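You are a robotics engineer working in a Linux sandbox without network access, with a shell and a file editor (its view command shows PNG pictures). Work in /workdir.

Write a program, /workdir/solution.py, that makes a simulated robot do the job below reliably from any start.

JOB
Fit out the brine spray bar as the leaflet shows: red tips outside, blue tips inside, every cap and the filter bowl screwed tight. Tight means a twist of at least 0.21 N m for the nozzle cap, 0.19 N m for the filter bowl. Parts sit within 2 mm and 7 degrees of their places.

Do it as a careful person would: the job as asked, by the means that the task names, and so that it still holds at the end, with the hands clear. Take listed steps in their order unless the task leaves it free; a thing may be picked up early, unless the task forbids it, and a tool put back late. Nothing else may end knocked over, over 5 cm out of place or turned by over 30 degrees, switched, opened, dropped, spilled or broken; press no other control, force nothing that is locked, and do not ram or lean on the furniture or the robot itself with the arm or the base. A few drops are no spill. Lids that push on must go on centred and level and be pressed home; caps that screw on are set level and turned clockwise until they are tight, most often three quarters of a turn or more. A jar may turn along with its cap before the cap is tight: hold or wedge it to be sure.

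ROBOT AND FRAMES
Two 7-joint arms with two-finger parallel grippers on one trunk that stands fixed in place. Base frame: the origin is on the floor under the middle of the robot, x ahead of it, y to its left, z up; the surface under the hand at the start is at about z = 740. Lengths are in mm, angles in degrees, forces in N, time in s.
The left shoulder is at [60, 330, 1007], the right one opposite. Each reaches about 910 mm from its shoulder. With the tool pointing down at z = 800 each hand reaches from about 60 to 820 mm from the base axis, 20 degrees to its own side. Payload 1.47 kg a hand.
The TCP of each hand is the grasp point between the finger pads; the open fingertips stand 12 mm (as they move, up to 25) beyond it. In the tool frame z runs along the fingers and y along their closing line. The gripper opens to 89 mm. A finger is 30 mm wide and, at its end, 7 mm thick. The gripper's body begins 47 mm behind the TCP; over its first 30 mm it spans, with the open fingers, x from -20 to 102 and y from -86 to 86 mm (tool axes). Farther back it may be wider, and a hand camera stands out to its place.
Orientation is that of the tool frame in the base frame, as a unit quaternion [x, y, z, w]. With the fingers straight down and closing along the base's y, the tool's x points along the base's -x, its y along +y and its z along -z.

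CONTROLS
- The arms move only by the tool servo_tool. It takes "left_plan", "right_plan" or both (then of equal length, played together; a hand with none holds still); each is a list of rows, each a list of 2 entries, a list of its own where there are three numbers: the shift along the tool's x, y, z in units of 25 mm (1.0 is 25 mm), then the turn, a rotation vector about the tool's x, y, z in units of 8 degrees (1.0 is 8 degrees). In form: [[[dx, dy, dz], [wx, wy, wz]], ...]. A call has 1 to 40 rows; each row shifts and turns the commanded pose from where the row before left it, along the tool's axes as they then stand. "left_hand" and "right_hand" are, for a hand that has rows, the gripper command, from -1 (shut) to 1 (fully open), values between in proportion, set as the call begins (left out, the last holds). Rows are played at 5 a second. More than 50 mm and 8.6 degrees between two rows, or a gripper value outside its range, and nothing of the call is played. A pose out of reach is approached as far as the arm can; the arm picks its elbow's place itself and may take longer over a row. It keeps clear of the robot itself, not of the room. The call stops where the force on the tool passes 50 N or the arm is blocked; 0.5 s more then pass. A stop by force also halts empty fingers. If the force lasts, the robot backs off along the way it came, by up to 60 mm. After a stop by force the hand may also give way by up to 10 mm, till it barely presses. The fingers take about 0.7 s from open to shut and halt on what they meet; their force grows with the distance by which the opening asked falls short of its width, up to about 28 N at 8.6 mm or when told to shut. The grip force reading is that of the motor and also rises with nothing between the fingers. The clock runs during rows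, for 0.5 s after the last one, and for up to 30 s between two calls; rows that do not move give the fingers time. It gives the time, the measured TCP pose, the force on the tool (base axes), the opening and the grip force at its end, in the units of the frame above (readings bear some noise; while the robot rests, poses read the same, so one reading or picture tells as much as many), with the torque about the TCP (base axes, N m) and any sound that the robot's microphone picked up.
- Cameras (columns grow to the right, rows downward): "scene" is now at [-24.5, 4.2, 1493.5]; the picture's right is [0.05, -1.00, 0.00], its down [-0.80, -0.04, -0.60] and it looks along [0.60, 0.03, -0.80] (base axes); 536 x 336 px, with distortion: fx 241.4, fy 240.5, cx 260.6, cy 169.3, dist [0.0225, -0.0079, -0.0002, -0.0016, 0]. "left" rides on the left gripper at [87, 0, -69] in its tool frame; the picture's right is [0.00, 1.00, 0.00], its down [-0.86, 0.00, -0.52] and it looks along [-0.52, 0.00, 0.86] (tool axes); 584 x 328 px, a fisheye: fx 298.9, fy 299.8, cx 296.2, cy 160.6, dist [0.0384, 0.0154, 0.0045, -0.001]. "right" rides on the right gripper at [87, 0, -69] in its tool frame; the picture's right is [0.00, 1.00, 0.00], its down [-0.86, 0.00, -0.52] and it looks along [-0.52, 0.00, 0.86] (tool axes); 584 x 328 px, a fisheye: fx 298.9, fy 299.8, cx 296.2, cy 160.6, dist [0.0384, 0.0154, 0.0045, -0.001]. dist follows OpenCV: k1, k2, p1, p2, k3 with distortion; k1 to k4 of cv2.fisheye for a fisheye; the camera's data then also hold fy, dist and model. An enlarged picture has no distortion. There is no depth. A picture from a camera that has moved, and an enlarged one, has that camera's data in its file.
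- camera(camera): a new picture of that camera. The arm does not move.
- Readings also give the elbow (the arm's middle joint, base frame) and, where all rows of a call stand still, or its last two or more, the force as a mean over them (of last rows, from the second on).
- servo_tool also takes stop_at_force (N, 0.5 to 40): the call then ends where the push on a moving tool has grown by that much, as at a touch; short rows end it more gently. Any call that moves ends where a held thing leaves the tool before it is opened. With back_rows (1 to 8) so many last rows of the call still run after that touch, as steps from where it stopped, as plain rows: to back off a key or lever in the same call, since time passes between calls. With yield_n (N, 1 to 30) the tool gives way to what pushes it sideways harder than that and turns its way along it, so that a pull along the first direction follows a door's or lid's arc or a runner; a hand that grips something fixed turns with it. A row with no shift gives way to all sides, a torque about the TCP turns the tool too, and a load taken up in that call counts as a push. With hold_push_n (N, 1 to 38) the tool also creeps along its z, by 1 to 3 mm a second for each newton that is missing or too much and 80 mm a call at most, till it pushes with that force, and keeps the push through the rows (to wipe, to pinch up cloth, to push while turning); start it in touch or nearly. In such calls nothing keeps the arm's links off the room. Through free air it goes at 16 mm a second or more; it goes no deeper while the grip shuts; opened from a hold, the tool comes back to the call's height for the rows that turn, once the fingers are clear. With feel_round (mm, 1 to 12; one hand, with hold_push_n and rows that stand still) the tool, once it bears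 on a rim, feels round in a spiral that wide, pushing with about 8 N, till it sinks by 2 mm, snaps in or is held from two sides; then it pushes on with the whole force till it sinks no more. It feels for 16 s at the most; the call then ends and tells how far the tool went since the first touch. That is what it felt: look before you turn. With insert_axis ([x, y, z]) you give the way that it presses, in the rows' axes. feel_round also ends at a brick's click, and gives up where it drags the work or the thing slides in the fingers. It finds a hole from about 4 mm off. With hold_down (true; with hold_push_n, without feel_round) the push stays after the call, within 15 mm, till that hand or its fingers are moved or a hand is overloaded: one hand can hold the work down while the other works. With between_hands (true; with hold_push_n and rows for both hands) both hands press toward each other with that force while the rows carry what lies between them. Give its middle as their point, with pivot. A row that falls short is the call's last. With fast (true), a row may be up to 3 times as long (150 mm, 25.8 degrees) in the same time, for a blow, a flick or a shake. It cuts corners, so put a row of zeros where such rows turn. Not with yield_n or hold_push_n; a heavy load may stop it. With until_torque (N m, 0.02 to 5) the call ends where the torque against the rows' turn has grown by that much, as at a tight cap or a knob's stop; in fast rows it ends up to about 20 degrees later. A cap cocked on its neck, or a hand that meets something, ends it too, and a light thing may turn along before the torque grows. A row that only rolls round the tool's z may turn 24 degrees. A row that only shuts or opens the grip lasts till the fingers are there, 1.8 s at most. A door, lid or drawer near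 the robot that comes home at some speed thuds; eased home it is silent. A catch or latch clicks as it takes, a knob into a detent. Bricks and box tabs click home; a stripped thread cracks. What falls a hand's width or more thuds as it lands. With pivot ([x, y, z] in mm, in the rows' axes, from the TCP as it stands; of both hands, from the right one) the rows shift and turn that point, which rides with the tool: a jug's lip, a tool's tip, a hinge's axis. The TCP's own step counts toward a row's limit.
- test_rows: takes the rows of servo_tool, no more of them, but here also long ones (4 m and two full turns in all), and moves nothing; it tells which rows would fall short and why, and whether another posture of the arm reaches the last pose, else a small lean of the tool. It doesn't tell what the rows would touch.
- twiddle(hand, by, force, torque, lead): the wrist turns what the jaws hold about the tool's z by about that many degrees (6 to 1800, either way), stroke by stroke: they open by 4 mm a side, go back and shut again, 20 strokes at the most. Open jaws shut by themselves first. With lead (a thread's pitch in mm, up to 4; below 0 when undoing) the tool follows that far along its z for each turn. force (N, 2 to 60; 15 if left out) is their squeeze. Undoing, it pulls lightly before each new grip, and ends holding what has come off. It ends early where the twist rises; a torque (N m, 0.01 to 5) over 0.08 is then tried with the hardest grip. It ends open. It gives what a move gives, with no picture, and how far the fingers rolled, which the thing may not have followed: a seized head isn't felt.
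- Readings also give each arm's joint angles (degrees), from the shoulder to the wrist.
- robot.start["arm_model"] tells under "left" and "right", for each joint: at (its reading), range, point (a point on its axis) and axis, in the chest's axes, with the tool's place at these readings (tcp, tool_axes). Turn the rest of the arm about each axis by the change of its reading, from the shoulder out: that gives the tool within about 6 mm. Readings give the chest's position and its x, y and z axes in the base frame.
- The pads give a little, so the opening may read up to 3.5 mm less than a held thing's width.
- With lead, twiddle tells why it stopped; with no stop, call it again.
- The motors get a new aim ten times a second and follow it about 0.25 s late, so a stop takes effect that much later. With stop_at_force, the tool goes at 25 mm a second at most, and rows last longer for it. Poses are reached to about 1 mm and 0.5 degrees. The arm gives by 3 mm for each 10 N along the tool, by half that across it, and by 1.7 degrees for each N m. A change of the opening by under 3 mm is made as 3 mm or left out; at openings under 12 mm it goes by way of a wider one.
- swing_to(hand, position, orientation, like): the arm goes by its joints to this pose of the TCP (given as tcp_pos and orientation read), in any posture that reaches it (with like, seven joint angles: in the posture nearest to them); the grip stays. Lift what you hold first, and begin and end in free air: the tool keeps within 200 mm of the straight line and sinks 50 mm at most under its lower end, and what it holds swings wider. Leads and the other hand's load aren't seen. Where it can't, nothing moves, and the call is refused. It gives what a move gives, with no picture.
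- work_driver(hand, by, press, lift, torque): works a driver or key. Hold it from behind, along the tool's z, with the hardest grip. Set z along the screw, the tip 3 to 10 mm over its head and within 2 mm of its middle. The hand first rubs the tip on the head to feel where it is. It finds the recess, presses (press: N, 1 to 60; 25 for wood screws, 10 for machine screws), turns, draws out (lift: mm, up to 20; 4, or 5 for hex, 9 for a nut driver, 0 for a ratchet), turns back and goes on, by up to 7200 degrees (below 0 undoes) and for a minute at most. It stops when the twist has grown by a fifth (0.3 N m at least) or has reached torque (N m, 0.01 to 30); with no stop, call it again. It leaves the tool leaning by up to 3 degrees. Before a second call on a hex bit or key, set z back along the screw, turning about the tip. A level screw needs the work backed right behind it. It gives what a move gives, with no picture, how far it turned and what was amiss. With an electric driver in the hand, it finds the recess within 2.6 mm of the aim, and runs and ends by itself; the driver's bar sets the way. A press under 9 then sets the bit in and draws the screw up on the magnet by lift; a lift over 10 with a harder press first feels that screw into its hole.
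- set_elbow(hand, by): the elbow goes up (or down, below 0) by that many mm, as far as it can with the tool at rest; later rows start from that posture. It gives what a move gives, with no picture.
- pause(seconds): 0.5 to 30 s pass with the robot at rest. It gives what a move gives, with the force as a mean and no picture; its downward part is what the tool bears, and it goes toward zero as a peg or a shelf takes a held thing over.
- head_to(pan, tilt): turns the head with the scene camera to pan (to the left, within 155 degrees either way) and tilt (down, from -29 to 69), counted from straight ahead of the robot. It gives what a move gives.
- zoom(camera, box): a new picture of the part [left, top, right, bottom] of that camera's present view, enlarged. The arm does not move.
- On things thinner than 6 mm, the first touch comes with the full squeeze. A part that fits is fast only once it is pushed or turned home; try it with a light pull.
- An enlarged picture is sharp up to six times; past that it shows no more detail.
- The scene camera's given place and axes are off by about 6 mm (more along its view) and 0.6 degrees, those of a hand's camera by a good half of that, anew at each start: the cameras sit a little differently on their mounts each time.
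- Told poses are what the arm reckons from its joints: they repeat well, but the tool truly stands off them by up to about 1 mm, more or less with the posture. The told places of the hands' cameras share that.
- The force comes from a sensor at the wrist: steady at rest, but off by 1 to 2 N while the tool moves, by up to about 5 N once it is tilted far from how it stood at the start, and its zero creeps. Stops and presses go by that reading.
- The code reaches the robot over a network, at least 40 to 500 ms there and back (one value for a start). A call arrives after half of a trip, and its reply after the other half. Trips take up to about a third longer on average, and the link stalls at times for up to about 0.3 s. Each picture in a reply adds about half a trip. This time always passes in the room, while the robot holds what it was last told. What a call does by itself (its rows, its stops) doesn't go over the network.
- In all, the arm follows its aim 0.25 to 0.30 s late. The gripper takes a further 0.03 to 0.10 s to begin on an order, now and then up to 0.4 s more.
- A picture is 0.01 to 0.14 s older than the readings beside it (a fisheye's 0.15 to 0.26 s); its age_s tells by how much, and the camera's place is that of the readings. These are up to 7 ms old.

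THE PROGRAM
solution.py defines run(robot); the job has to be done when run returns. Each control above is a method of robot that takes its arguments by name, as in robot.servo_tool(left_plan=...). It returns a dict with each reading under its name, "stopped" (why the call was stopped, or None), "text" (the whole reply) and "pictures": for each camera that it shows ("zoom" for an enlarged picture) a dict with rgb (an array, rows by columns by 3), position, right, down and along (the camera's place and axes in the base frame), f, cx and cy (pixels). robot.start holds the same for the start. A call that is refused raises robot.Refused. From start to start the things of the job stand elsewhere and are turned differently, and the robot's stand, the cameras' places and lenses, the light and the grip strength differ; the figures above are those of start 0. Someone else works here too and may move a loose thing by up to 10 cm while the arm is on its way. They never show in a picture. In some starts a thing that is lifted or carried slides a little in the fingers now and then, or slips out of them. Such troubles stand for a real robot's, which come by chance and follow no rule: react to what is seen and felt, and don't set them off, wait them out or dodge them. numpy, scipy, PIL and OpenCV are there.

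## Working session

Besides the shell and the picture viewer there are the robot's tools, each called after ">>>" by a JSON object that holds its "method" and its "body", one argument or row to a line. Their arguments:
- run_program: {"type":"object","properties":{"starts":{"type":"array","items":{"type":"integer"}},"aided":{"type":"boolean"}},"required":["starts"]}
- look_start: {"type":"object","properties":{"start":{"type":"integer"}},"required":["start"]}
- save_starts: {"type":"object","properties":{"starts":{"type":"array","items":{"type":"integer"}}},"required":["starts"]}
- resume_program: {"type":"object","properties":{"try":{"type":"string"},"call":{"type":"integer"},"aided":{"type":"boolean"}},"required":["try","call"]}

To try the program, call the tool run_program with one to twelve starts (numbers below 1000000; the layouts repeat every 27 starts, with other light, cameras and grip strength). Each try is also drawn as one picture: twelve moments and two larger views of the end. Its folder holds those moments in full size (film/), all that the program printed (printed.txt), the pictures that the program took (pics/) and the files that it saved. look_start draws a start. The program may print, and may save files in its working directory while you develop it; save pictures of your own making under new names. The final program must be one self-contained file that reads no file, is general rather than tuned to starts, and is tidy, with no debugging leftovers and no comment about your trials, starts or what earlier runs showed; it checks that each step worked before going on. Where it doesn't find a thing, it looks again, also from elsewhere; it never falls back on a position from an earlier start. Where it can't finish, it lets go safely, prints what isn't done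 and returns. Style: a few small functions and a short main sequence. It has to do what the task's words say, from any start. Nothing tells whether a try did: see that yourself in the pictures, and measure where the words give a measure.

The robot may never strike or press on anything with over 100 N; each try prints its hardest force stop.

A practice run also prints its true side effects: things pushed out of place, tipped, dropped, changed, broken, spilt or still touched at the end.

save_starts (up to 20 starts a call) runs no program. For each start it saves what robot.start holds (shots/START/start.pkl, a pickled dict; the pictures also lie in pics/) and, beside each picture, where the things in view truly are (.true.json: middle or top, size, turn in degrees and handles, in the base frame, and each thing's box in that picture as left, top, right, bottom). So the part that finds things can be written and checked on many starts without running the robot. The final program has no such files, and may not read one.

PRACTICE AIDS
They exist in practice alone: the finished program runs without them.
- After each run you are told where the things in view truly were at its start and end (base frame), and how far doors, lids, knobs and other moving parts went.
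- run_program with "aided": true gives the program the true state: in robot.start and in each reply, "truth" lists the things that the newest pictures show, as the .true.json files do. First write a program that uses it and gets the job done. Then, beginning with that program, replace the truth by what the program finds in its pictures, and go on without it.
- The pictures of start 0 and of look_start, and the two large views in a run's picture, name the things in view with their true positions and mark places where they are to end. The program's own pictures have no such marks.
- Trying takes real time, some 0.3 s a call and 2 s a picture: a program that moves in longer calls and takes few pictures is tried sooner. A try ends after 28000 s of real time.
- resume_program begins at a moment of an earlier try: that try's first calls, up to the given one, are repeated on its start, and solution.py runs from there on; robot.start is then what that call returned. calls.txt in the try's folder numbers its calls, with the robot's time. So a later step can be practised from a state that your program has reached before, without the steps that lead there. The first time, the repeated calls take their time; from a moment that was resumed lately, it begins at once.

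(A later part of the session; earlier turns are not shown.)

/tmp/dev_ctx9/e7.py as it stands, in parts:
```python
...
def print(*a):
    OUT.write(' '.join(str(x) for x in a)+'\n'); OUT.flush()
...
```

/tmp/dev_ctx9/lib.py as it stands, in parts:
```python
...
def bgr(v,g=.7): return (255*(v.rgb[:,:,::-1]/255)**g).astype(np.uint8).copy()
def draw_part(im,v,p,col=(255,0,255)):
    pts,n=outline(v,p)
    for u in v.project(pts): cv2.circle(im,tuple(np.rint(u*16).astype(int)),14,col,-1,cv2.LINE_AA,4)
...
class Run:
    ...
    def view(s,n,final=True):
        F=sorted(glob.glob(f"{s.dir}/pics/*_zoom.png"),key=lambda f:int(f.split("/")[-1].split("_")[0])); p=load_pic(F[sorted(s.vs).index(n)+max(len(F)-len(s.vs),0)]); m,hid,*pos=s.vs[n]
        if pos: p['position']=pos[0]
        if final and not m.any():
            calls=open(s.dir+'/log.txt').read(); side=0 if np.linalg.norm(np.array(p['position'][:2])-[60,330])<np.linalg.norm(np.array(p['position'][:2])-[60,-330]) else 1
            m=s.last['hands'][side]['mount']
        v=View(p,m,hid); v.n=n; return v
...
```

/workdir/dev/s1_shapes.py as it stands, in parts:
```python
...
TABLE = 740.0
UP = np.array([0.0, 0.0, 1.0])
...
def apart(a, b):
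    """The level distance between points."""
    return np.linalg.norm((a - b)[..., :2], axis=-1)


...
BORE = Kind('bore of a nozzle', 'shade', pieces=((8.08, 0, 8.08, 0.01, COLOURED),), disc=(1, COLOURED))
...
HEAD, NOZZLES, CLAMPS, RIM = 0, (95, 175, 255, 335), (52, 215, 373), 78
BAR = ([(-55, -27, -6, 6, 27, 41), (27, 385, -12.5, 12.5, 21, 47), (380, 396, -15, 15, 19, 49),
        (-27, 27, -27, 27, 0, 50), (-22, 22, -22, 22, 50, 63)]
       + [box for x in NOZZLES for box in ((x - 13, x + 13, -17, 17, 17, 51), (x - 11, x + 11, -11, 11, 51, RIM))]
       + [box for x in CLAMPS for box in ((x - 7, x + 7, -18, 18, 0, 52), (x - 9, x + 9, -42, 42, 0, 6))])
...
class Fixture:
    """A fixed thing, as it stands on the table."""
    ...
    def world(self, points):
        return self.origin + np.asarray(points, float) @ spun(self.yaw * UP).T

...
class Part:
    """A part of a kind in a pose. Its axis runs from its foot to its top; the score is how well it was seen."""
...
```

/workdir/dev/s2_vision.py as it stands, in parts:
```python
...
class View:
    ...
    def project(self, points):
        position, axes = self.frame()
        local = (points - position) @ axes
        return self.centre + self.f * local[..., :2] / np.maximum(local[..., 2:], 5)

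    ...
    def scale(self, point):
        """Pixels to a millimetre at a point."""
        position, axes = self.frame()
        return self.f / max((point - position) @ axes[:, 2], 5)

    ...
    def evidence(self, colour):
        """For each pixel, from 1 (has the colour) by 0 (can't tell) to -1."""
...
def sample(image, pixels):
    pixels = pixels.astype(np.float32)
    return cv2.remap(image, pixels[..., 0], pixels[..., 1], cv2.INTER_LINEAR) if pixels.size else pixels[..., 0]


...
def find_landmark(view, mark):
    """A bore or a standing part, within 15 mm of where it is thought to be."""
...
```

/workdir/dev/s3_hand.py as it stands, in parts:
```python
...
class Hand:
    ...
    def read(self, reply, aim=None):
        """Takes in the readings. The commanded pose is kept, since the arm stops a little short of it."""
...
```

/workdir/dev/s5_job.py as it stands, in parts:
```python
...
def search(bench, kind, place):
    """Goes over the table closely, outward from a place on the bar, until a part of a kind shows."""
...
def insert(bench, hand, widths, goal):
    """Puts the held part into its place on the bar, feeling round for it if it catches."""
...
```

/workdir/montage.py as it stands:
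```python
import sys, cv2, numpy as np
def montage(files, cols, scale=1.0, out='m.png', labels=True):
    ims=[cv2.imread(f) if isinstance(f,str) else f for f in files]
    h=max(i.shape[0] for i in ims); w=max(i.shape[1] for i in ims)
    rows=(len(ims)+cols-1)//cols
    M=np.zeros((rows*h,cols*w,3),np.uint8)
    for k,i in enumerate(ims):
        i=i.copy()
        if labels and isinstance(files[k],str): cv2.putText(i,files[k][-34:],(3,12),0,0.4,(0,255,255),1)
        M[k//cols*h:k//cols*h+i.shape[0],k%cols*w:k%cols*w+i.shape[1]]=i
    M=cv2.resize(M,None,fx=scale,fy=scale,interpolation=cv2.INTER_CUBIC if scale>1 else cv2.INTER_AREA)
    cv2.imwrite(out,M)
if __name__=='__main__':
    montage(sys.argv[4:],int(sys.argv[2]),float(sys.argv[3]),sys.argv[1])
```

>>> {"method": "run_program", "body": {
  "starts": [33,32,34,36,39,40,46,60,62,70]
}}

```text
start 33: the program ran to its end; ended at 3461 s after 1611 calls; force stops 0; side effects: none; picture: runs/038_start33/film.png
truly, at the start (base frame, mm): tip strainer middle [750.0, 178.0, 754.0], turned 27.0 degrees; red spray tip middle [708.0, -311.0, 749.0], turned 138.0 degrees; tip strainer middle [655.0, 5.0, 754.0], turned -58.0 degrees; blue spray tip middle [596.0, -30.0, 749.0], turned -42.0 degrees; tip strainer middle [640.0, 413.0, 754.0], turned 45.0 degrees; tip strainer middle [652.0, -139.0, 754.0], turned 153.0 degrees; red spray tip middle [579.0, -316.0, 749.0], turned -167.0 degrees; filter screen middle [624.0, -189.0, 770.0], turned -106.0 degrees; nozzle cap middle [671.0, 188.0, 748.0], turned 19.0 degrees; nozzle cap middle [498.0, -38.0, 748.0], turned 153.0 degrees; nozzle cap middle [586.0, -86.0, 748.0], turned -83.0 degrees; nozzle cap middle [539.0, -152.0, 748.0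], turned 66.0 degrees; filter bowl middle [505.0, 180.0, 765.0], turned 12.0 degrees; strainer block middle [590.0, 120.0, 749.0], turned -90.0 degrees
truly, at the end (base frame, mm): tip strainer middle [700.0, 25.0, 802.0], turned 18.0 degrees; red spray tip middle [708.0, -311.0, 749.0], turned 138.0 degrees; tip strainer middle [700.0, -55.0, 802.0], turned -61.0 degrees; blue spray tip middle [596.0, -30.0, 749.0], turned -42.0 degrees; tip strainer middle [700.0, -136.0, 802.0], turned -34.0 degrees; blue spray tip middle [739.0, -193.0, 749.0], turned -166.0 degrees; tip strainer middle [701.0, -218.0, 823.0], turned -165.0 degrees; red spray tip middle [579.0, -316.0, 749.0], turned -167.0 degrees; filter screen middle [624.0, -189.0, 770.0], turned -106.0 degrees; nozzle cap middle [671.0, 188.0, 748.0], turned 19.0 degrees; nozzle cap middle [498.0, -38.0, 748.0], turned 153.0 degrees; nozzle cap middle [586.0, -86.0, 748.0], turned -83.0 degrees; nozzle cap middle [539.0, -152.0, 748.0], turned 66.0 degrees; filter bowl middle [505.0, 180.0, 765.0], turned 12.0 degrees
97  views of a hand camera do not agree.
173  views of a hand camera do not agree.
360  strainer is not between the fingers.
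530  strainer does not sit in its place.
606  no strainer was found.
681  no strainer was found.
756  no strainer was found.
831  no strainer was found.
905  no strainer was found.
980  no strainer was found.
1054  no strainer was found.
1129  no strainer was found.
1204  no strainer was found.
1278  no strainer was found.
1353  no strainer was found.
1428  no strainer was found.
1503  no strainer was found.
1577  no strainer was found.
1611 Not done: fit strainer, fit red tip, fit red tip, fit blue t

start 32: the program ran to its end; ended at 1688 s after 754 calls; force stops 0; side effects: none; picture: runs/038_start32/film.png
truly, at the start (base frame, mm): tip strainer middle [547.0, 318.0, 754.0], turned 90.0 degrees; red spray tip middle [458.0, 124.0, 749.0], turned -176.0 degrees; tip strainer middle [584.0, 385.0, 754.0], turned -132.0 degrees; blue spray tip middle [583.0, -36.0, 749.0], turned -7.0 degrees; tip strainer middle [588.0, 245.0, 754.0], turned -128.0 degrees; blue spray tip middle [519.0, -164.0, 749.0], turned -119.0 degrees; tip strainer middle [579.0, -153.0, 754.0], turned 142.0 degrees; red spray tip middle [467.0, -117.0, 749.0], turned -81.0 degrees; filter screen middle [431.0, -13.0, 770.0], turned -74.0 degrees; nozzle cap middle [485.0, 206.0, 748.0], turned -95.0 degrees; nozzle cap middle [475.0, 72.0, 748.0], turned 77.0 degrees; nozzle cap middle [702.0, -141.0, 748.0], turned -103.0 degrees; nozzle cap middle [586.0, -321.0, 748.0], turned 30.0 degrees; filter bowl middle [693.0, 168.0, 765.0], turned 127.0 degrees; strainer block middle [540.0, 120.0, 749.0], turned -90.0 degrees
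truly, at the end (base frame, mm): tip strainer middle [650.0, -55.0, 802.0], turned 67.0 degrees; red spray tip middle [650.0, 25.0, 825.0], turned -178.0 degrees; tip strainer middle [650.0, 25.0, 802.0], turned -129.0 degrees; blue spray tip middle [650.0, -55.0, 825.0], turned -13.0 degrees; tip strainer middle [650.0, -134.0, 802.0], turned 104.0 degrees; blue spray tip middle [650.0, -135.0, 825.0], turned -134.0 degrees; tip strainer middle [650.0, -214.0, 802.0], turned 161.0 degrees; red spray tip middle [650.0, -215.0, 825.0], turned -86.0 degrees; filter screen middle [651.0, 120.0, 822.0], turned -74.0 degrees; nozzle cap middle [650.0, 25.0, 814.0], turned 75.0 degrees; nozzle cap middle [650.0, -55.0, 814.0], turned -34.0 degrees; nozzle cap middle [650.0, -135.0, 814.0], turned 2.0 degrees; nozzle cap middle [650.0, -215.0, 814.0], turned -106.0 degrees; filter bowl middle [650.0, 120.0, 826.0], turned -108.0 degrees

start 34: the program ran to its end; ended at 2439 s after 1130 calls; force stops 0; side effects: none; picture: runs/038_start34/film.png
truly, at the start (base frame, mm): tip strainer middle [644.0, -32.0, 754.0], turned -131.0 degrees; red spray tip middle [642.0, -411.0, 749.0], turned -146.0 degrees; tip strainer middle [375.0, -19.0, 754.0], turned 70.0 degrees; blue spray tip middle [605.0, -340.0, 749.0], turned -75.0 degrees; tip strainer middle [563.0, -68.0, 754.0], turned 140.0 degrees; blue spray tip middle [568.0, -361.0, 749.0], turned -20.0 degrees; tip strainer middle [444.0, -294.0, 754.0], turned 83.0 degrees; red spray tip middle [442.0, -429.0, 749.0], turned 104.0 degrees; filter screen middle [382.0, 238.0, 770.0], turned -82.0 degrees; nozzle cap middle [664.0, 286.0, 748.0], turned 43.0 degrees; nozzle cap middle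 [579.0, 223.0, 748.0], turned -101.0 degrees; nozzle cap middle [468.0, -344.0, 748.0], turned -9.0 degrees; nozzle cap middle [525.0, -119.0, 748.0], turned 175.0 degrees; filter bowl middle [475.0, -200.0, 765.0], turned 99.0 degrees; strainer block middle [490.0, 70.0, 749.0], turned -90.0 degrees
truly, at the end (base frame, mm): red spray tip middle [642.0, -411.0, 749.0], turned -146.0 degrees; tip strainer middle [598.0, -257.0, 832.0], turned 56.0 degrees; blue spray tip middle [605.0, -340.0, 749.0], turned -75.0 degrees; tip strainer middle [600.0, -105.0, 802.0], turned 108.0 degrees; blue spray tip middle [568.0, -361.0, 749.0], turned -20.0 degrees; tip strainer middle [600.0, -185.0, 802.0], turned 13.0 degrees; red spray tip middle [442.0, -429.0, 749.0], turned 104.0 degrees; filter screen middle [382.0, 238.0, 770.0], turned -82.0 degrees; nozzle cap middle [664.0, 286.0, 748.0], turned 43.0 degrees; nozzle cap middle [579.0, 223.0, 748.0], turned -101.0 degrees; nozzle cap middle [468.0, -344.0, 748.0], turned -9.0 degrees; nozzle cap middle [525.0, -119.0, 748.0], turned 175.0 degrees; filter bowl middle [475.0, -200.0, 765.0], turned 99.0 degrees
213  strainer does not sit in its place.
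365  strainer does not sit in its place.
500  strainer does not sit in its place.
574  no strainer was found.
615  strainer is no longer where it was.
652  strainer is no longer where it was.
693  strainer is no longer where it was.
768  no strainer was found.
838  no strainer was found.
876  strainer is no longer where it was.
915  strainer is no longer where it was.
985  no strainer was found.
1057  no strainer was found.
1093  strainer is no longer where it was.
1130 Not done: fit strainer, fit red tip, fit red tip, fit blue t

start 36: the program ran to its end; ended at 1473 s after 818 calls; force stops 0; side effects: none; picture: runs/038_start36/film.png
truly, at the start (base frame, mm): tip strainer middle [514.0, 6.0, 754.0], turned 147.0 degrees; red spray tip middle [730.0, -356.0, 749.0], turned -88.0 degrees; tip strainer middle [447.0, 80.0, 754.0], turned 52.0 degrees; blue spray tip middle [440.0, -237.0, 749.0], turned 134.0 degrees; tip strainer middle [719.0, 247.0, 754.0], turned -37.0 degrees; blue spray tip middle [750.0, -165.0, 749.0], turned 31.0 degrees; tip strainer middle [445.0, 145.0, 754.0], turned 84.0 degrees; red spray tip middle [544.0, -370.0, 749.0], turned 31.0 degrees; filter screen middle [478.0, -61.0, 770.0], turned -15.0 degrees; nozzle cap middle [649.0, 309.0, 748.0], turned -62.0 degrees; nozzle cap middle [485.0, 286.0, 748.0], turned 38.0 degrees; nozzle cap middle [733.0, -76.0, 748.0], turned -128.0 degrees; nozzle cap middle [493.0, -237.0, 748.0], turned -65.0 degrees; filter bowl middle [571.0, -142.0, 765.0], turned 28.0 degrees; strainer block middle [540.0, 120.0, 749.0], turned -90.0 degrees
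truly, at the end (base frame, mm): tip strainer middle [649.0, -215.0, 802.0], turned 141.0 degrees; red spray tip middle [650.0, 24.0, 825.0], turned -91.0 degrees; tip strainer middle [650.0, -136.0, 802.0], turned 40.0 degrees; blue spray tip middle [650.0, -135.0, 825.0], turned 121.0 degrees; tip strainer middle [650.0, 25.0, 802.0], turned -30.0 degrees; blue spray tip middle [650.0, -55.0, 825.0], turned 19.0 degrees; tip strainer middle [650.0, -55.0, 802.0], turned -124.0 degrees; red spray tip middle [650.0, -215.0, 825.0], turned 30.0 degrees; filter screen middle [650.0, 120.0, 822.0], turned -15.0 degrees; nozzle cap middle [650.0, 25.0, 814.0], turned 72.0 degrees; nozzle cap middle [650.0, -55.0, 814.0], turned -140.0 degrees; nozzle cap middle [650.0, -135.0, 814.0], turned 55.0 degrees; nozzle cap middle [650.0, -215.0, 814.0], turned 160.0 degrees; filter bowl middle [650.0, 120.0, 826.0], turned -169.0 degrees

start 39: the program ran to its end; ended at 1297 s after 717 calls; force stops 0; side effects: none; picture: runs/038_start39/film.png
truly, at the start (base frame, mm): red spray tip middle [285.0, -654.0, 749.0], turned -48.0 degrees; tip strainer middle [511.0, -413.0, 754.0], turned 164.0 degrees; blue spray tip middle [473.0, -304.0, 749.0], turned -170.0 degrees; tip strainer middle [477.0, -355.0, 754.0], turned -33.0 degrees; blue spray tip middle [428.0, -719.0, 749.0], turned -49.0 degrees; tip strainer middle [825.0, -167.0, 754.0], turned 6.0 degrees; red spray tip middle [574.0, -454.0, 749.0], turned -68.0 degrees; filter screen middle [809.0, -433.0, 770.0], turned 20.0 degrees; nozzle cap middle [660.0, -138.0, 748.0], turned -134.0 degrees; nozzle cap middle [691.0, -190.0, 748.0], turned -69.0 degrees; nozzle cap middle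 [375.0, -740.0, 748.0], turned 69.0 degrees; nozzle cap middle [303.0, -567.0, 748.0], turned -146.0 degrees; filter bowl middle [382.0, -416.0, 765.0], turned 120.0 degrees; strainer block middle [608.0, -297.0, 749.0], turned -135.0 degrees
truly, at the end (base frame, mm): red spray tip middle [449.0, -612.0, 825.0], turned -50.0 degrees; tip strainer middle [505.0, -555.0, 802.0], turned 172.0 degrees; blue spray tip middle [562.0, -498.0, 825.0], turned -176.0 degrees; tip strainer middle [449.0, -612.0, 802.0], turned -31.0 degrees; blue spray tip middle [506.0, -555.0, 825.0], turned -49.0 degrees; tip strainer middle [563.0, -499.0, 802.0], turned 11.0 degrees; red spray tip middle [619.0, -442.0, 825.0], turned -96.0 degrees; filter screen middle [686.0, -375.0, 822.0], turned 15.0 degrees; nozzle cap middle [619.0, -442.0, 814.0], turned 54.0 degrees; nozzle cap middle [562.0, -499.0, 814.0], turned 119.0 degrees; nozzle cap middle [449.0, -612.0, 814.0], turned -96.0 degrees; nozzle cap middle [506.0, -555.0, 814.0], turned 33.0 degrees; filter bowl middle [686.0, -375.0, 826.0], turned -81.0 degrees

start 40: the program ran to its end; ended at 1476 s after 778 calls; force stops 0; side effects: none; picture: runs/038_start40/film.png
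truly, at the start (base frame, mm): tip strainer middle [732.0, 249.0, 754.0], turned 54.0 degrees; red spray tip middle [487.0, -72.0, 749.0], turned 154.0 degrees; tip strainer middle [375.0, 321.0, 754.0], turned -142.0 degrees; blue spray tip middle [544.0, -203.0, 749.0], turned 42.0 degrees; tip strainer middle [391.0, -70.0, 754.0], turned 61.0 degrees; blue spray tip middle [372.0, -29.0, 749.0], turned -82.0 degrees; tip strainer middle [380.0, 76.0, 754.0], turned 15.0 degrees; red spray tip middle [611.0, -20.0, 749.0], turned 104.0 degrees; filter screen middle [583.0, 198.0, 770.0], turned 110.0 degrees; nozzle cap middle [593.0, 279.0, 748.0], turned 137.0 degrees; nozzle cap middle [604.0, 387.0, 748.0], turned 101.0 degrees; nozzle cap middle [453.0, -264.0, 748.0], turned 120.0 degrees; nozzle cap middle [523.0, 77.0, 748.0], turned -111.0 degrees; filter bowl middle [327.0, 159.0, 765.0], turned 79.0 degrees; strainer block middle [440.0, 220.0, 749.0], turned -90.0 degrees
truly, at the end (base frame, mm): tip strainer middle [550.0, 45.0, 802.0], turned 35.0 degrees; red spray tip middle [550.0, -115.0, 825.0], turned 142.0 degrees; tip strainer middle [550.0, 125.0, 802.0], turned -142.0 degrees; blue spray tip middle [550.0, -35.0, 825.0], turned 36.0 degrees; tip strainer middle [550.0, -116.0, 802.0], turned 83.0 degrees; blue spray tip middle [550.0, 45.0, 825.0], turned -91.0 degrees; tip strainer middle [550.0, -35.0, 802.0], turned 2.0 degrees; red spray tip middle [550.0, 125.0, 825.0], turned 87.0 degrees; filter screen middle [550.0, 219.0, 822.0], turned 100.0 degrees; nozzle cap middle [550.0, 45.0, 814.0], turned -96.0 degrees; nozzle cap middle [550.0, 125.0, 814.0], turned -137.0 degrees; nozzle cap middle [550.0, -35.0, 814.0], turned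 -29.0 degrees; nozzle cap middle [550.0, -115.0, 814.0], turned -48.0 degrees; filter bowl middle [550.0, 220.0, 826.0], turned -62.0 degrees

start 46: the program ran to its end; ended at 1521 s after 777 calls; force stops 0; side effects: none; picture: runs/038_start46/film.png
truly, at the start (base frame, mm): tip strainer middle [459.0, 66.0, 754.0], turned 56.0 degrees; red spray tip middle [579.0, -38.0, 749.0], turned -168.0 degrees; tip strainer middle [380.0, 35.0, 754.0], turned -12.0 degrees; blue spray tip middle [578.0, -83.0, 749.0], turned -124.0 degrees; tip strainer middle [503.0, 247.0, 754.0], turned -79.0 degrees; blue spray tip middle [538.0, 64.0, 749.0], turned 38.0 degrees; tip strainer middle [432.0, -49.0, 754.0], turned 91.0 degrees; red spray tip middle [350.0, -179.0, 749.0], turned -58.0 degrees; filter screen middle [282.0, 221.0, 770.0], turned 48.0 degrees; nozzle cap middle [454.0, 240.0, 748.0], turned -59.0 degrees; nozzle cap middle [284.0, 322.0, 748.0], turned 152.0 degrees; nozzle cap middle [455.0, -121.0, 748.0], turned 157.0 degrees; nozzle cap middle [395.0, -282.0, 748.0], turned 66.0 degrees; filter bowl middle [294.0, -13.0, 765.0], turned -59.0 degrees; strainer block middle [390.0, 170.0, 749.0], turned -90.0 degrees; leaflet middle [712.0, 116.0, 873.0], turned -88.0 degrees
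truly, at the end (base frame, mm): tip strainer middle [500.0, -5.0, 802.0], turned 69.0 degrees; red spray tip middle [500.0, -165.0, 825.0], turned -161.0 degrees; tip strainer middle [500.0, -85.0, 802.0], turned -11.0 degrees; blue spray tip middle [500.0, -5.0, 824.0], turned -134.0 degrees; tip strainer middle [500.0, 74.0, 802.0], turned -77.0 degrees; blue spray tip middle [500.0, -85.0, 824.0], turned 35.0 degrees; tip strainer middle [500.0, -165.0, 802.0], turned 101.0 degrees; red spray tip middle [500.0, 75.0, 825.0], turned -62.0 degrees; filter screen middle [500.0, 169.0, 822.0], turned 58.0 degrees; nozzle cap middle [500.0, -5.0, 814.0], turned -175.0 degrees; nozzle cap middle [500.0, 75.0, 814.0], turned -101.0 degrees; nozzle cap middle [500.0, -85.0, 814.0], turned -100.0 degrees; nozzle cap middle [500.0, -165.0, 814.0], turned -111.0 degrees; filter bowl middle [500.0, 170.0, 826.0], turned -176.0 degrees

start 60: the program ran to its end; ended at 1628 s after 870 calls; force stops 0; side effects: none; picture: runs/038_start60/film.png
truly, at the start (base frame, mm): tip strainer middle [750.0, 178.0, 754.0], turned 27.0 degrees; red spray tip middle [708.0, -311.0, 749.0], turned 138.0 degrees; tip strainer middle [655.0, 5.0, 754.0], turned -58.0 degrees; blue spray tip middle [596.0, -30.0, 749.0], turned -42.0 degrees; tip strainer middle [640.0, 413.0, 754.0], turned 45.0 degrees; tip strainer middle [652.0, -139.0, 754.0], turned 153.0 degrees; red spray tip middle [579.0, -316.0, 749.0], turned -167.0 degrees; filter screen middle [624.0, -189.0, 770.0], turned -106.0 degrees; nozzle cap middle [671.0, 188.0, 748.0], turned 19.0 degrees; nozzle cap middle [498.0, -38.0, 748.0], turned 153.0 degrees; nozzle cap middle [586.0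, -86.0, 748.0], turned -83.0 degrees; nozzle cap middle [539.0, -152.0, 748.0], turned 66.0 degrees; filter bowl middle [505.0, 180.0, 765.0], turned 12.0 degrees; strainer block middle [590.0, 120.0, 749.0], turned -90.0 degrees
truly, at the end (base frame, mm): tip strainer middle [700.0, 25.0, 802.0], turned 11.0 degrees; red spray tip middle [700.0, 25.0, 825.0], turned -111.0 degrees; tip strainer middle [700.0, -55.0, 802.0], turned -22.0 degrees; blue spray tip middle [700.0, -55.0, 824.0], turned -45.0 degrees; tip strainer middle [700.0, -215.0, 802.0], turned 55.0 degrees; blue spray tip middle [700.0, -135.0, 825.0], turned -170.0 degrees; tip strainer middle [700.0, -135.0, 802.0], turned 132.0 degrees; red spray tip middle [700.0, -215.0, 824.0], turned -180.0 degrees; filter screen middle [700.0, 120.0, 822.0], turned -36.0 degrees; nozzle cap middle [700.0, 25.0, 814.0], turned -159.0 degrees; nozzle cap middle [700.0, -55.0, 814.0], turned -43.0 degrees; nozzle cap middle [700.0, -135.0, 814.0], turned 59.0 degrees; nozzle cap middle [700.0, -215.0, 814.0], turned -141.0 degrees; filter bowl middle [700.0, 120.0, 826.0], turned -155.0 degrees
777  filter bowl is no longer where it was.

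start 62: the program ran to its end; ended at 1598 s after 816 calls; force stops 0; side effects: none; picture: runs/038_start62/film.png
truly, at the start (base frame, mm): tip strainer middle [513.0, 43.0, 754.0], turned -92.0 degrees; red spray tip middle [690.0, -317.0, 749.0], turned 18.0 degrees; tip strainer middle [820.0, 146.0, 754.0], turned 4.0 degrees; blue spray tip middle [579.0, -413.0, 749.0], turned -12.0 degrees; tip strainer middle [532.0, 168.0, 754.0], turned -146.0 degrees; blue spray tip middle [771.0, -77.0, 749.0], turned 64.0 degrees; tip strainer middle [645.0, -28.0, 754.0], turned 22.0 degrees; red spray tip middle [758.0, -408.0, 749.0], turned -155.0 degrees; filter screen middle [579.0, -51.0, 770.0], turned 134.0 degrees; nozzle cap middle [607.0, 346.0, 748.0], turned -158.0 degrees; nozzle cap middle [552.0, 321.0, 748.0], turned -169.0 degrees; nozzle cap middle [646.0, -157.0, 748.0], turned 142.0 degrees; nozzle cap middle [747.0, -292.0, 748.0], turned -93.0 degrees; filter bowl middle [528.0, -144.0, 765.0], turned 162.0 degrees; strainer block middle [590.0, 120.0, 749.0], turned -90.0 degrees
truly, at the end (base frame, mm): tip strainer middle [700.0, -216.0, 802.0], turned -108.0 degrees; red spray tip middle [700.0, 25.0, 825.0], turned 120.0 degrees; tip strainer middle [700.0, -135.0, 802.0], turned -27.0 degrees; blue spray tip middle [700.0, -135.0, 825.0], turned -15.0 degrees; tip strainer middle [700.0, 25.0, 802.0], turned -28.0 degrees; tip strainer middle [699.0, -55.0, 802.0], turned 21.0 degrees; red spray tip middle [700.0, -215.0, 825.0], turned -160.0 degrees; filter screen middle [701.0, 120.0, 822.0], turned 134.0 degrees; nozzle cap middle [700.0, 25.0, 814.0], turned -60.0 degrees; nozzle cap middle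 [700.0, -55.0, 814.0], turned -2.0 degrees; nozzle cap middle [700.0, -135.0, 814.0], turned -28.0 degrees; nozzle cap middle [700.0, -215.0, 814.0], turned 59.0 degrees; filter bowl middle [700.0, 120.0, 826.0], turned 6.0 degrees
174  strainer is not between the fingers.

start 70: the program ran to its end; ended at 2115 s after 1025 calls; force stops 0; side effects: none; picture: runs/038_start70/film.png
truly, at the start (base frame, mm): tip strainer middle [690.0, 461.0, 754.0], turned -15.0 degrees; red spray tip middle [743.0, 262.0, 749.0], turned -177.0 degrees; tip strainer middle [749.0, 107.0, 754.0], turned 7.0 degrees; blue spray tip middle [628.0, -92.0, 749.0], turned -39.0 degrees; tip strainer middle [475.0, 55.0, 754.0], turned 60.0 degrees; blue spray tip middle [625.0, -298.0, 749.0], turned -49.0 degrees; tip strainer middle [763.0, 322.0, 754.0], turned 153.0 degrees; red spray tip middle [533.0, -153.0, 749.0], turned 98.0 degrees; filter screen middle [655.0, 53.0, 770.0], turned -29.0 degrees; nozzle cap middle [629.0, 527.0, 748.0], turned 17.0 degrees; nozzle cap middle [763.0, 386.0, 748.0], turned 54.0 degrees; nozzle cap middle [840.0, -147.0, 748.0], turned -178.0 degrees; nozzle cap middle [596.0, -201.0, 748.0], turned 93.0 degrees; filter bowl middle [671.0, 290.0, 765.0], turned 70.0 degrees; strainer block middle [590.0, 220.0, 749.0], turned -90.0 degrees
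truly, at the end (base frame, mm): tip strainer middle [700.0, 124.0, 802.0], turned -25.0 degrees; red spray tip middle [700.0, 125.0, 825.0], turned -178.0 degrees; tip strainer middle [700.0, -35.0, 802.0], turned -13.0 degrees; blue spray tip middle [700.0, 45.0, 825.0], turned -42.0 degrees; tip strainer middle [700.0, -115.0, 802.0], turned 75.0 degrees; blue spray tip middle [700.0, -36.0, 825.0], turned -39.0 degrees; tip strainer middle [700.0, 45.0, 802.0], turned 124.0 degrees; red spray tip middle [700.0, -115.0, 825.0], turned 102.0 degrees; filter screen middle [700.0, 220.0, 822.0], turned -38.0 degrees; nozzle cap middle [700.0, 125.0, 814.0], turned 147.0 degrees; nozzle cap middle [700.0, 45.0, 814.0], turned -124.0 degrees; nozzle cap middle [700.0, -35.0, 814.0], turned 68.0 degrees; nozzle cap middle [700.0, -115.0, 814.0], turned -36.0 degrees; filter bowl middle [700.0, 220.0, 826.0], turned 43.0 degrees
565  cap slipped out of the fingers.
663  fingers met something on the way to the filter bowl.
797  filter bowl slipped out of the fingers.
872  filter bowl does not go into its place.
926  filter bowl slipped out of the fingers.
```

```bash
cd /workdir; for s in 33 34; do grep -E "<calibrate|! calibrate" runs/038_start$s/log.txt | sed 's/  */ /g; s/array//g' | cut -c1-220; done; X="place_fix|elbow|park|detect|^[0-9]+ [0-9]+ <(strainer|cap|red|blue|filter)|look_at|grip|take_stock"; W=170 dev/lg 038_start34 186 222 "$X"; echo; W=170 dev/lg 038_start33 495 540 "$X"
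```

```text
 97 207 ! calibrate Trouble('the views of a hand camera do not agree')
 173 363 ! calibrate Trouble('the views of a hand camera do not agree')
 253 521 <calibrate -> None [-2.22, 3.14, -5.65, 0.51, 0.04, 0.2] {95: ([699.1, 22.9, 740. ]), 175: ([699.9, -55.9, 740. ]), 255: ([ 699.1, -135.2, 740. ]), 335: ([ 698.8, -215.3, 740. ])} 
 282 571 <calibrate -> None [2.31, 3.03, -0.59, -0.05, 0.14, -0.16] {95: ([699.3, 24.2, 740. ])} 
 79 160 <calibrate -> None [-0.97, 2.58, -4.93, 0.44, -0.01, -0.0] {95: ([600.3, -26.9, 740. ]), 175: ([ 599.9, -106.6, 740. ]), 255: ([ 599. , -185.7, 740. ]), 335: ([ 598.9, -265.7, 740. ])} 
 105 215 <calibrate -> None [5.44, 2.98, -5.55, 0.18, 0.02, 0.2] {95: ([599.5, -25.5, 740. ]), 175: ([ 598.8, -105. , 740. ])} 
 188 374 refine V188 <strainer [443.42, -294.96, 753.99] t0.0 b-49 s0.79> -> <strainer [443.51, -294.85, 753.99] t0.0 b91 s0.43> 
 188 374 likeness -> 0.65 
 188 374 refine V188 <strainer [443.51, -294.85, 753.99] t0.0 b91 s0.43> -> <strainer [443.63, -295.04, 753.71] t0.0 b104 s0.41> 
 192 378 settle [443.5 -294.8 785.1 309.7 0. 0. ] -> None at [444.3 -295. 785.6 309.4 -0.3 -0.3] w27.2 F[0.0, 0.2, 0.4] Tz0.01 q[-25, 6, 30, 146, -6, 29, -119] e1294 
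 195 383 > insert right (27, 15) Goal[[599. -185.7] 255 0.0]
 198 387 refine V198 <strainer [598.53, -185.87, 869.29] t0.2 b141 s0.43> -> <strainer [598.19, -185.15, 869.28] t0.6 b-159 s0.42> 
 198 387 examine_load -> None <strainer [-4.11, -0.25, 37.97] t179.2 b142 s0.94>[-0.011, 0.009, -1.0] 
 201 392 feel [596. -182.3 874.9 310. 0.5 -0.6] -> False at [595.2 -182.1 874.7 309.9 0.7 -0.4] w14.8 F[0.4, 0.4, 0.3] Tz0.0 q[-14, 25, 33, 105, -16, 54, -103] e1255 
 205 396 settle [596. -182.3 870.9 310. 0.5 -0.6] -> None at [595.3 -181.8 871.7 309.9 0.4 -0.9] w14.8 F[0.1, 0.2, 0.3] Tz0.01 q[-13, 25, 33, 105, -17, 54, -103] e1254 
 206 399 stopped: in row 10 (right hand): the force on the tool changed by as much as 
 206 399 feel [596. -182.3 851.9 310. 0.5 -0.6] -> True at [595.9 -181.6 862.9 309.9 0.4 -0.9] w14.8 F[0.2, 0.2, 0.6] Tz0.0 q[-13, 26, 32, 105, -18, 53, -102] e1252 
 207 416 ROUND the right tool went since the first touch: [-0.8, 1.5, -6.2] [595.6, -180.4, 856.9]
 210 420 refine V210 <strainer [598.98, -185.71, 802.0] t0.0 b0 s0.00> -> <strainer [598.85, -185.88, 804.33] t5.2 b-123 s0.20> 
 213 428 refine V213 <strainer [598.98, -185.71, 802.0] t0.0 b0 s0.00> -> <strainer [598.89, -185.66, 805.87] t1.9 b165 s0.20> 
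 213 428 refine V213 <strainer [598.98, -185.71, 802.0] t0.0 b0 s0.00> -> <strainer [600.14, -184.87, 791.63] t41.2 b126 s0.00> 
 213 428 inspect right strainer 255 -> False 
 213 428 ! work Trouble('the strainer does not sit in its place')
 213 428 PRINT Mishap: the strainer does not sit in its place.
 213 428 > recover (fit, strainer, 255)
 218 442 refine V218 <strainer [598.98, -185.71, 802.0] t0.0 b0 s0.00> -> <strainer [599.14, -185.72, 801.04] t3.9 b-10 s0.24> 
 220 447 refine V220 <strainer [598.98, -185.71, 802.0] t0.0 b0 s0.00> -> <strainer [598.89, -185.67, 805.93] t2.1 b176 s0.22> 
 220 447 refine V220 <strainer [598.98, -185.71, 802.0] t0.0 b0 s0.00> -> <strainer [599.94, -185.8, 787.66] t56.7 b130 s0.00> 
 220 447 inspect right strainer 255 -> False 

 498 964 choose_grasp <strainer [503.1, -400.75, 746.39] t85.0 b-127 s0.60> 335 -> (G[right [487.4 -421.7 767.3 233.1 0. 64. ] rel245 (27, 15) held[-7.3 0. 32.7] c6], Goa
 498 964 > take G[right [487.4 -421.7 767.3 233.1 0. 64. ] rel245 (27, 15) held[-7.3 0. 32.7] c6]
 505 977 refine V505 <strainer [503.1, -400.75, 746.39] t85.0 b-127 s0.60> -> <strainer [504.95, -399.77, 746.39] t85.0 b-130 s0.55> 
 505 977 likeness -> 0.81 
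 505 977 refine V505 <strainer [504.95, -399.77, 746.39] t85.0 b-130 s0.55> -> <strainer [504.99, -399.68, 746.09] t85.0 b-130 s0.54> 
 509 981 settle [489.2 -420.7 767.3 233.1 0. 64. ] -> None at [489. -420.8 767.8 233. -0. 63.8] w26.4 F[-0.1, 0.3, -2.1] Tz-0.03 q[-24, 30, -14, 132, 84, 72, -160] e1237 
 512 986 > insert right (27, 15) Goal[[698.8 -215.3] 335 0.0]
 515 992 refine V515 <strainer [698.57, -214.42, 870.12] t0.2 b-143 s0.55> -> <strainer [698.74, -214.68, 870.23] t0.3 b-149 s0.52> 
 515 992 examine_load -> None <strainer [-13.63, -0.1, 38.39] t159.8 b178 s0.88>[-0.346, 0.01, -0.938] 
 518 998 feel [689.7 -190.9 868.3 290. 0.6 -20.2] -> False at [689.6 -190.4 868.5 289.9 0.5 -20.2] w14.8 F[-0.6, 0.2, 0.6] Tz0.03 q[24, 39, -7, 80, -18, 61, -83] e1201 
 522 1001 settle [689.7 -190.9 864.3 290. 0.6 -20.2] -> None at [689.5 -190.5 864.4 290. 1. -20.3] w14.8 F[-0.4, -0.2, 0.4] Tz0.02 q[24, 39, -8, 81, -18, 60, -82] e1202 
 523 1004 stopped: in row 9 (right hand): the force on the tool changed by as much as 
 523 1004 feel [689.7 -190.9 845.3 290. 0.6 -20.2] -> True at [690.9 -190.5 858.4 290. 1. -20.3] w14.8 F[-1.1, 0.1, 0.9] Tz0.04 q[24, 40, -7, 81, -18, 59, -82] e1199 
 524 1021 ROUND the right tool went since the first touch: [0.6, 0.0, -4.2] [691.0, -190.1, 854.0]
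 527 1024 refine V527 <strainer [698.81, -215.29, 802.0] t0.0 b0 s0.00> -> <strainer [699.36, -215.06, 803.13] t12.0 b29 s0.39> 
 530 1032 refine V530 <strainer [698.81, -215.29, 802.0] t0.0 b0 s0.00> -> <strainer [698.56, -215.6, 801.34] t9.5 b-121 s0.21> 
 530 1032 refine V530 <strainer [698.81, -215.29, 802.0] t0.0 b0 s0.00> -> <strainer [710.59, -198.1, 814.29] t100.8 b-113 s0.00> 
 530 1032 inspect right strainer 335 -> False 
 530 1032 ! work Trouble('the strainer does not sit in its place')
 530 1032 PRINT Mishap: the strainer does not sit in its place.
 530 1032 > recover (fit, strainer, 335)
 533 1042 unfold -> None at [253.2 -597.5 1050.4 126.1 0. 0. ] w27.2 F[-0.3, -0.4, -0.9] Tz-0.02 q[-58, -29, 3, 131, 2, 79, -2] e1288 
 536 1048 refine V536 <strainer [698.81, -215.29, 802.0] t0.0 b0 s0.00> -> <strainer [698.86, -215.37, 803.99] t2.6 b-66 s0.23> 
 538 1053 refine V538 <strainer [698.81, -215.29, 802.0] t0.0 b0 s0.00> -> <strainer [698.97, -215.34, 797.11] t4.0 b-20 s0.27> 
 538 1053 refine V538 <strainer [698.81, -215.29, 802.0] t0.0 b0 s0.00> -> <strainer [723.36, -192.48, 793.53] t140.0 b-146 s0.00> 
 538 1053 inspect right strainer 335 -> False 
```

```bash
cd /workdir; export OMP_NUM_THREADS=1; python3 - <<'E'
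import sys,re; sys.path.insert(0,'dev')
from lib import *
for f in sorted(glob.glob('runs/03[678]_*')):
    r=Run(f.split('/')[-1]); first=r.dumps[min(r.dumps)]['hands']; last=r.last['hands']
    print(r.start,' | '.join(f"{a['mount'][:3].round(0)} z->{b['mount'][2]:.1f}" for a,b in zip(first,last)))
E
```

```text
35 [ 0.  1. -0.] z->-0.2 | [ 5. -1. -6.] z->-5.6
37 [ 0.  1. -1.] z->-1.3 | [0. 1. 0.] z->0.1
38 [ 1.  2. -0.] z->-0.0 | [ 2.  1. -2.] z->-1.6
41 [ 2.  1. -1.] z->-0.6 | [ 2. -1.  3.] z->3.3
42 [ 3. -0. -3.] z->-2.6 | [ 1. -4. -6.] z->-5.8
44 [-2.  0. -0.] z->-0.4 | [-1. -1. -6.] z->-5.6
45 [-1. -3.  1.] z->1.4 | [-0. -1.  4.] z->4.0
27 [ 2.  3. -1.] z->-1.4 | [-2. -2.  4.] z->4.4
28 [ 2. -0. -3.] z->-3.4 | [ 1.  0. -2.] z->-2.4
29 [-1. -1.  2.] z->1.7 | [-3.  2.  3.] z->2.8
30 [-1. -0.  5.] z->4.9 | [-5.  1.  0.] z->0.3
31 [-0. -2.  1.] z->0.7 | [1. 1. 4.] z->4.4
33 [ 3.  3. -3.] z->-3.0 | [ -2.   3. -14.] z->-14.1
35 [-0.  1. -1.] z->-0.6 | [ 5. -2. -7.] z->-6.7
43 [ 6. -0. -7.] z->-7.0 | [-3.  1.  5.] z->5.2
32 [-1.  1. -0.] z->-0.0 | [ 1. -1.  4.] z->4.2
33 [ 2.  3. -3.] z->-3.1 | [-2.  3. -6.] z->-5.7
34 [ 5.  3. -6.] z->-5.5 | [-1.  3. -5.] z->-4.9
36 [-3.  2. -4.] z->-4.1 | [ 2. -0. -2.] z->-1.6
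39 [0. 0. 0.] z->0.0 | [-3.  2.  6.] z->5.8
40 [ 1. -0.  3.] z->2.5 | [-3.  2.  3.] z->3.3
46 [-4. -0. -9.] z->-8.8 | [-4. -4. -3.] z->-3.1
60 [-0. -5. -7.] z->-7.4 | [-0.  2. -6.] z->-6.4
62 [-0.  2.  0.] z->0.2 | [-0. -1. -6.] z->-6.2
70 [-3. -4.  1.] z->1.2 | [4. 2. 5.] z->4.6
```

```bash
cd /workdir; export OMP_NUM_THREADS=1; rm -f v/a.png; python3 - <<'E'
import sys,re; sys.path.insert(0,'dev')
from lib import *
r=Run('038_start34'); L=open(r.dir+'/log.txt').read(); ims=[]
for m in list(re.finditer(r'find_landmark V(\d+) -> <bore of a nozzle \[([^\]]*)\].* s([\d.]+)',L))[:8]:
    v=r.view(int(m[1]),final=False); v.mount=np.zeros(6); p=Part(BORE,np.array(eval(m[2])),UP)
    im=bgr(v,.45); draw_part(im,v,p); u=v.project(p.middle); h=int(16*v.scale(p.middle)); im=cv2.resize(cv2.getRectSubPix(im,(2*h,2*h),tuple(map(float,u))),(300,300),interpolation=cv2.INTER_CUBIC); cv2.putText(im,f'{m[1]} s{m[3]} z{p.middle[2]:.1f}',(2,12),0,.45,(0,0,255),1); ims.append(im)
cv2.imwrite('v/a.png',np.vstack([np.hstack(ims[:4]),np.hstack(ims[4:])]))
E
```

```text
(no output)
```

View /workdir/v/a.png

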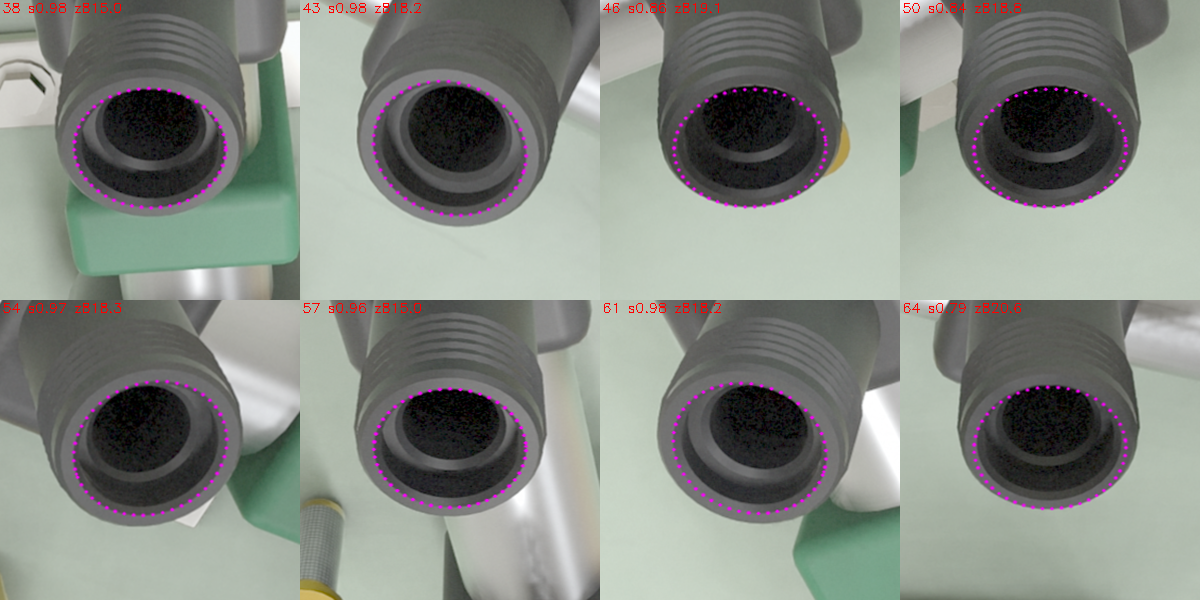

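```bash
cd /workdir; export OMP_NUM_THREADS=1; cat > dev/t18.py <<'E'
# replays calibrations: t18.py SHIFT GLOB...
import sys,re; sys.path.insert(0,'dev')
from lib import *
def cals(r):
    L=open(r.dir+'/log.txt').read(); out=[]
    for blk in L.split('> calibrate ')[1:]:
        side=blk.split()[0]; blk=re.split(r'[<!] ?calibrate',blk)[0]
        ms=list(re.finditer(r'find_landmark V(\d+) -> <bore of a nozzle \[([^\]]*)\]',blk))
        if ms: out.append((side,[(int(m[1]),np.array(eval(m[2]))) for m in ms]))
    m=re.search(r'place_fixture -> F\[\[\s*(\S+)\s+(\S+)\s*\] (\S+)\]',L); bar=Fixture(BAR,np.array([float(m[1]),float(m[2]),TABLE]),float(m[3]))
    return bar,out
def load(r,bar,items,shift):
    mount=np.zeros(6); views=[]
    for n,c in items:
        v=r.view(n,final=False); v.mount=mount; v.told=(v.told[0]-shift*v.told[1][:,2],v.told[1]); x=min(NOZZLES,key=lambda x:apart(bar.world([x,0,0]),c)); views.append((v,x,Part(BORE,bar.world([x,0,RIM]),UP)))
    return mount,views
if __name__=='__main__':
  for g in sys.argv[2:]:
    for f in sorted(glob.glob(f'/workdir/runs/{g}')):
        r=Run(f.split('/')[-1]); bar,cs=cals(r)
        for side,items in cs:
            mount,views=load(r,bar,items,float(sys.argv[1])); sc=[]
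            for d in range(-20,17,4):
                mount[2]=d; sc.append(np.mean([find_landmark(v,m).score**2 for v,_,m in views]))
            print(r.start,side[0],len(views),' '.join(f'{100*s:3.0f}' for s in sc),f"last {r.last['hands'][side=='right']['mount'][2]:.1f}",flush=True)
E
echo "          $(seq -f %3g -s' ' -20 4 16)"; (timeout 550 python3 dev/t18.py 0 '038_start3[23469]' > /tmp/o1.txt 2>&1 &); timeout 550 python3 dev/t18.py 0 037_start33 '038_start4[06]' '036_start4[15]'; sleep 8; cat /tmp/o1.txt
```

```text
          -20 -16 -12  -8  -4   0   4   8  12  16
Traceback (most recent call last):
  File "/workdir/dev/t18.py", line 20, in <module>
    r=Run(f.split('/')[-1]); bar,cs=cals(r)
                                    ~~~~^^^
  File "/workdir/dev/t18.py", line 10, in cals
    m=re.search(r'place_fixture -> F\[\[\s*(\S+)\s+(\S+)\s*\] (\S+)\]',L); bar=Fixture(BAR,np.array([float(m[1]),float(m[2]),TABLE]),float(m[3]))
                                                                                                           ~^^^
TypeError: 'NoneType' object is not subscriptableTraceback (most recent call last):
  File "/workdir/dev/t18.py", line 20, in <module>
    r=Run(f.split('/')[-1]); bar,cs=cals(r)
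                                    ~~~~^^^
  File "/workdir/dev/t18.py", line 10, in cals
    m=re.search(r'place_fixture -> F\[\[\s*(\S+)\s+(\S+)\s*\] (\S+)\]',L); bar=Fixture(BAR,np.array([float(m[1]),float(m[2]),TABLE]),float(m[3]))
                                                                                                           ~^^^
TypeError: 'NoneType' object is not subscriptable
```

```bash
cd /workdir; export OMP_NUM_THREADS=1; sed -i "s/place_fixture -> F/place_fixture +-> F/" dev/t18.py; echo "          $(seq -f %3g -s' ' -20 4 16)"; (timeout 550 python3 dev/t18.py 0 '038_start3[23469]' > /tmp/o1.txt 2>&1 &); timeout 550 python3 dev/t18.py 0 037_start33 '038_start4[06]' '036_start4[15]'; sleep 15; cat /tmp/o1.txt
```

```text
          -20 -16 -12  -8  -4   0   4   8  12  16
33 r 12  70  70  75  66  73  80  65  59  55  49 last -14.1
33 l 7  47  58  74  74  78  79  77  85  80  66 last -3.0
40 r 12  42  47  46  66  72  74  79  85  76  82 last 3.3
40 l 12  43  45  49  67  83  81  86  81  61  70 last 2.5
46 r 12  42  41  71  80  77  82  87  73  87  72 last -3.1
46 l 12  74  83  83  86  82  80  82  73  66  57 last -8.8
41 r 12  52  53  54  66  70  78  80  83  78  81 last 3.3
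41 l 4  42  42  45  67  73  80  83  85  91  73 last -0.6
45 r 12  45  48  49  57  76  78  76  80  78  80 last 4.0
45 l 6  39  41  42  61  80  81  88  80  73  89 last 1.4
32 r 12  43  44  44  64  82  82  85  83  72  76 last 4.2
32 l 6  45  42  83  85  82  86  82  74  84  78 last -0.0
33 r 12  69  77  76  69  80  80  67  62  54  56 last -5.7
33 r 12  72  74  80  74  81  77  70  57  59  60 last -5.7
33 r 12  71  77  75  69  77  82  71  62  56  63 last -5.7
33 l 7  48  74  75  73  75  79  75  83  72  65 last -3.1
34 r 12  82  80  80  80  70  77  67  57  55  47 last -4.9
34 l 6  66  80  81  84  85  61  62  69  63  53 last -5.5
36 r 12  47  46  79  83  82  83  79  72  76  68 last -1.6
36 l 6  43  81  85  84  88  90  69  72  68  59 last -4.1
39 r 12  53  51  52  65  82  81  83  79  68  72 last 5.8
```

```bash
cd /workdir; export OMP_NUM_THREADS=1; cat > /tmp/c1.py <<'E'
import sys; sys.path.insert(0,'dev')
from t18 import *
steps = np.arange(-120, 121) * 0.2
grid = np.stack(np.meshgrid(steps, steps, [0.0]), -1)[:, :, 0]
def tmpl(w):
    o = np.linalg.norm(grid[74:-74, 74:-74], axis=2) - BORE.radius
    ring = o * np.exp(-0.5 * (o / w) ** 2); ring -= abs(ring) * ring.sum() / abs(ring).sum(); return (ring/abs(ring).sum()).astype(np.float32)
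R=tmpl(.3)
for g in sys.argv[2:]:
    for f in sorted(glob.glob(f'/workdir/runs/{g}')):
        r=Run(f.split('/')[-1]); bar,cs=cals(r)
        for side,items in dict(cs).items():
            mount,views=load(r,bar,items,float(sys.argv[1])); sc=[]; ev=[v.evidence('shade') for v,_,_ in views]; ds=range(-24,21,4)
            for d in ds:
                mount[2]=d; sc.append(np.mean([cv2.matchTemplate(sample(e,v.project(m.middle+grid)),R,cv2.TM_CCORR).max() for (v,_,m),e in zip(views,ev)]))
            print(r.start,side[0],f'{len(views):2d}',' '.join(f'{100*s/max(sc):3.0f}' for s in sc),'best',ds[np.argmax(sc)],f"last {r.last['hands'][side=='right']['mount'][2]:.1f}",flush=True)
E
echo "        $(seq -f %3g -s' ' -24 4 20)"; (timeout 550 python3 /tmp/c1.py 0 '038_start*' > /tmp/o1.txt 2>&1 &); timeout 550 python3 /tmp/c1.py 0 037_start33 '036_start4[15]' 037_start43; sleep 15; cat /tmp/o1.txt
```

```text
        -24 -20 -16 -12  -8  -4   0   4   8  12  16  20
33 r 12  72  87  98  92  90  97 100  95  80  76  70  66 best 0 last -14.1
33 l  7  57  61  69  80  98 100  91  96  92  88  75  66 best -4 last -3.0
41 r 12  51  53  54  57  61  71  92 100  89  98  97  94 best 4 last 3.3
41 l  4  55  55  57  63  72  94  99  87 100  92  86  68 best 8 last -0.6
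45 r 12  52  53  54  57  61  70  90 100  86  87  85  80 best 4 last 4.0
45 l  6  46  48  51  55  60  70  99 100  81  86  87  84 best 4 last 1.4
43 r  6  43  46  52  55  59  65  80 100  85  80  83  84 best 4 last 5.2
43 l  9  56  60  70  93 100  82  74  76  80  75  60  62 best -8 last -7.0
32 r 12  53  54  56  59  65  76 100 100  84  88  85  83 best 4 last 4.2
32 l  6  52  54  58  64  73  99 100  82  85  85  88  69 best 0 last -0.0
33 r 12  72  89 100  94  88  95  94  91  78  73  70  69 best -16 last -5.7
33 l  7  58  62  69  81  99 100  91  96  92  90  76  66 best -4 last -3.1
34 r 12  69  87 100  90  82  88  84  81  70  64  62  58 best -16 last -4.9
34 l  6  56  61  70  94 100  82  74  74  81  76  60  63 best -8 last -5.5
36 r 12  53  55  59  66  85 100  88  82  86  82  78  66 best -4 last -1.6
36 l  6  54  57  63  84 100  87  73  74  81  81  66  67 best -8 last -4.1
39 r 12  49  51  52  56  60  73 100  99  83  84  83  82 best 0 last 5.8
40 r 12  54  54  57  61  68  83 100  98  88  96  90  82 best 0 last 3.3
40 l 12  45  48  52  55  61  75 100  98  80  81  87  87 best 0 last 2.5
46 r 12  53  56  59  66  81 100  97  91  95  90  82  67 best -4 last -3.1
46 l 12  56  61  75  98 100  82  80  81  85  74  62  63 best -8 last -8.8
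60 r 12  61  67  77  95 100  86  84  89  86  80  69  66 best -8 last -6.4
60 l  7  56  59  66  78  95 100  89  92  89  83  76  63 best -4 last -7.4
62 r  9  53  60  65  81 100  91  79  84  81  83  67  59 best -8 last -6.2
62 l  7  54  57  61  67  78  96  99  90 100  89  80  66 best 8 last 0.2
70 r  6  55  57  59  61  64  73  99 100  83  86  89  87 best 4 last 4.6
70 l  6  43  46  50  53  58  73 100  96  77  79  84  86 best 0 last 1.2
```

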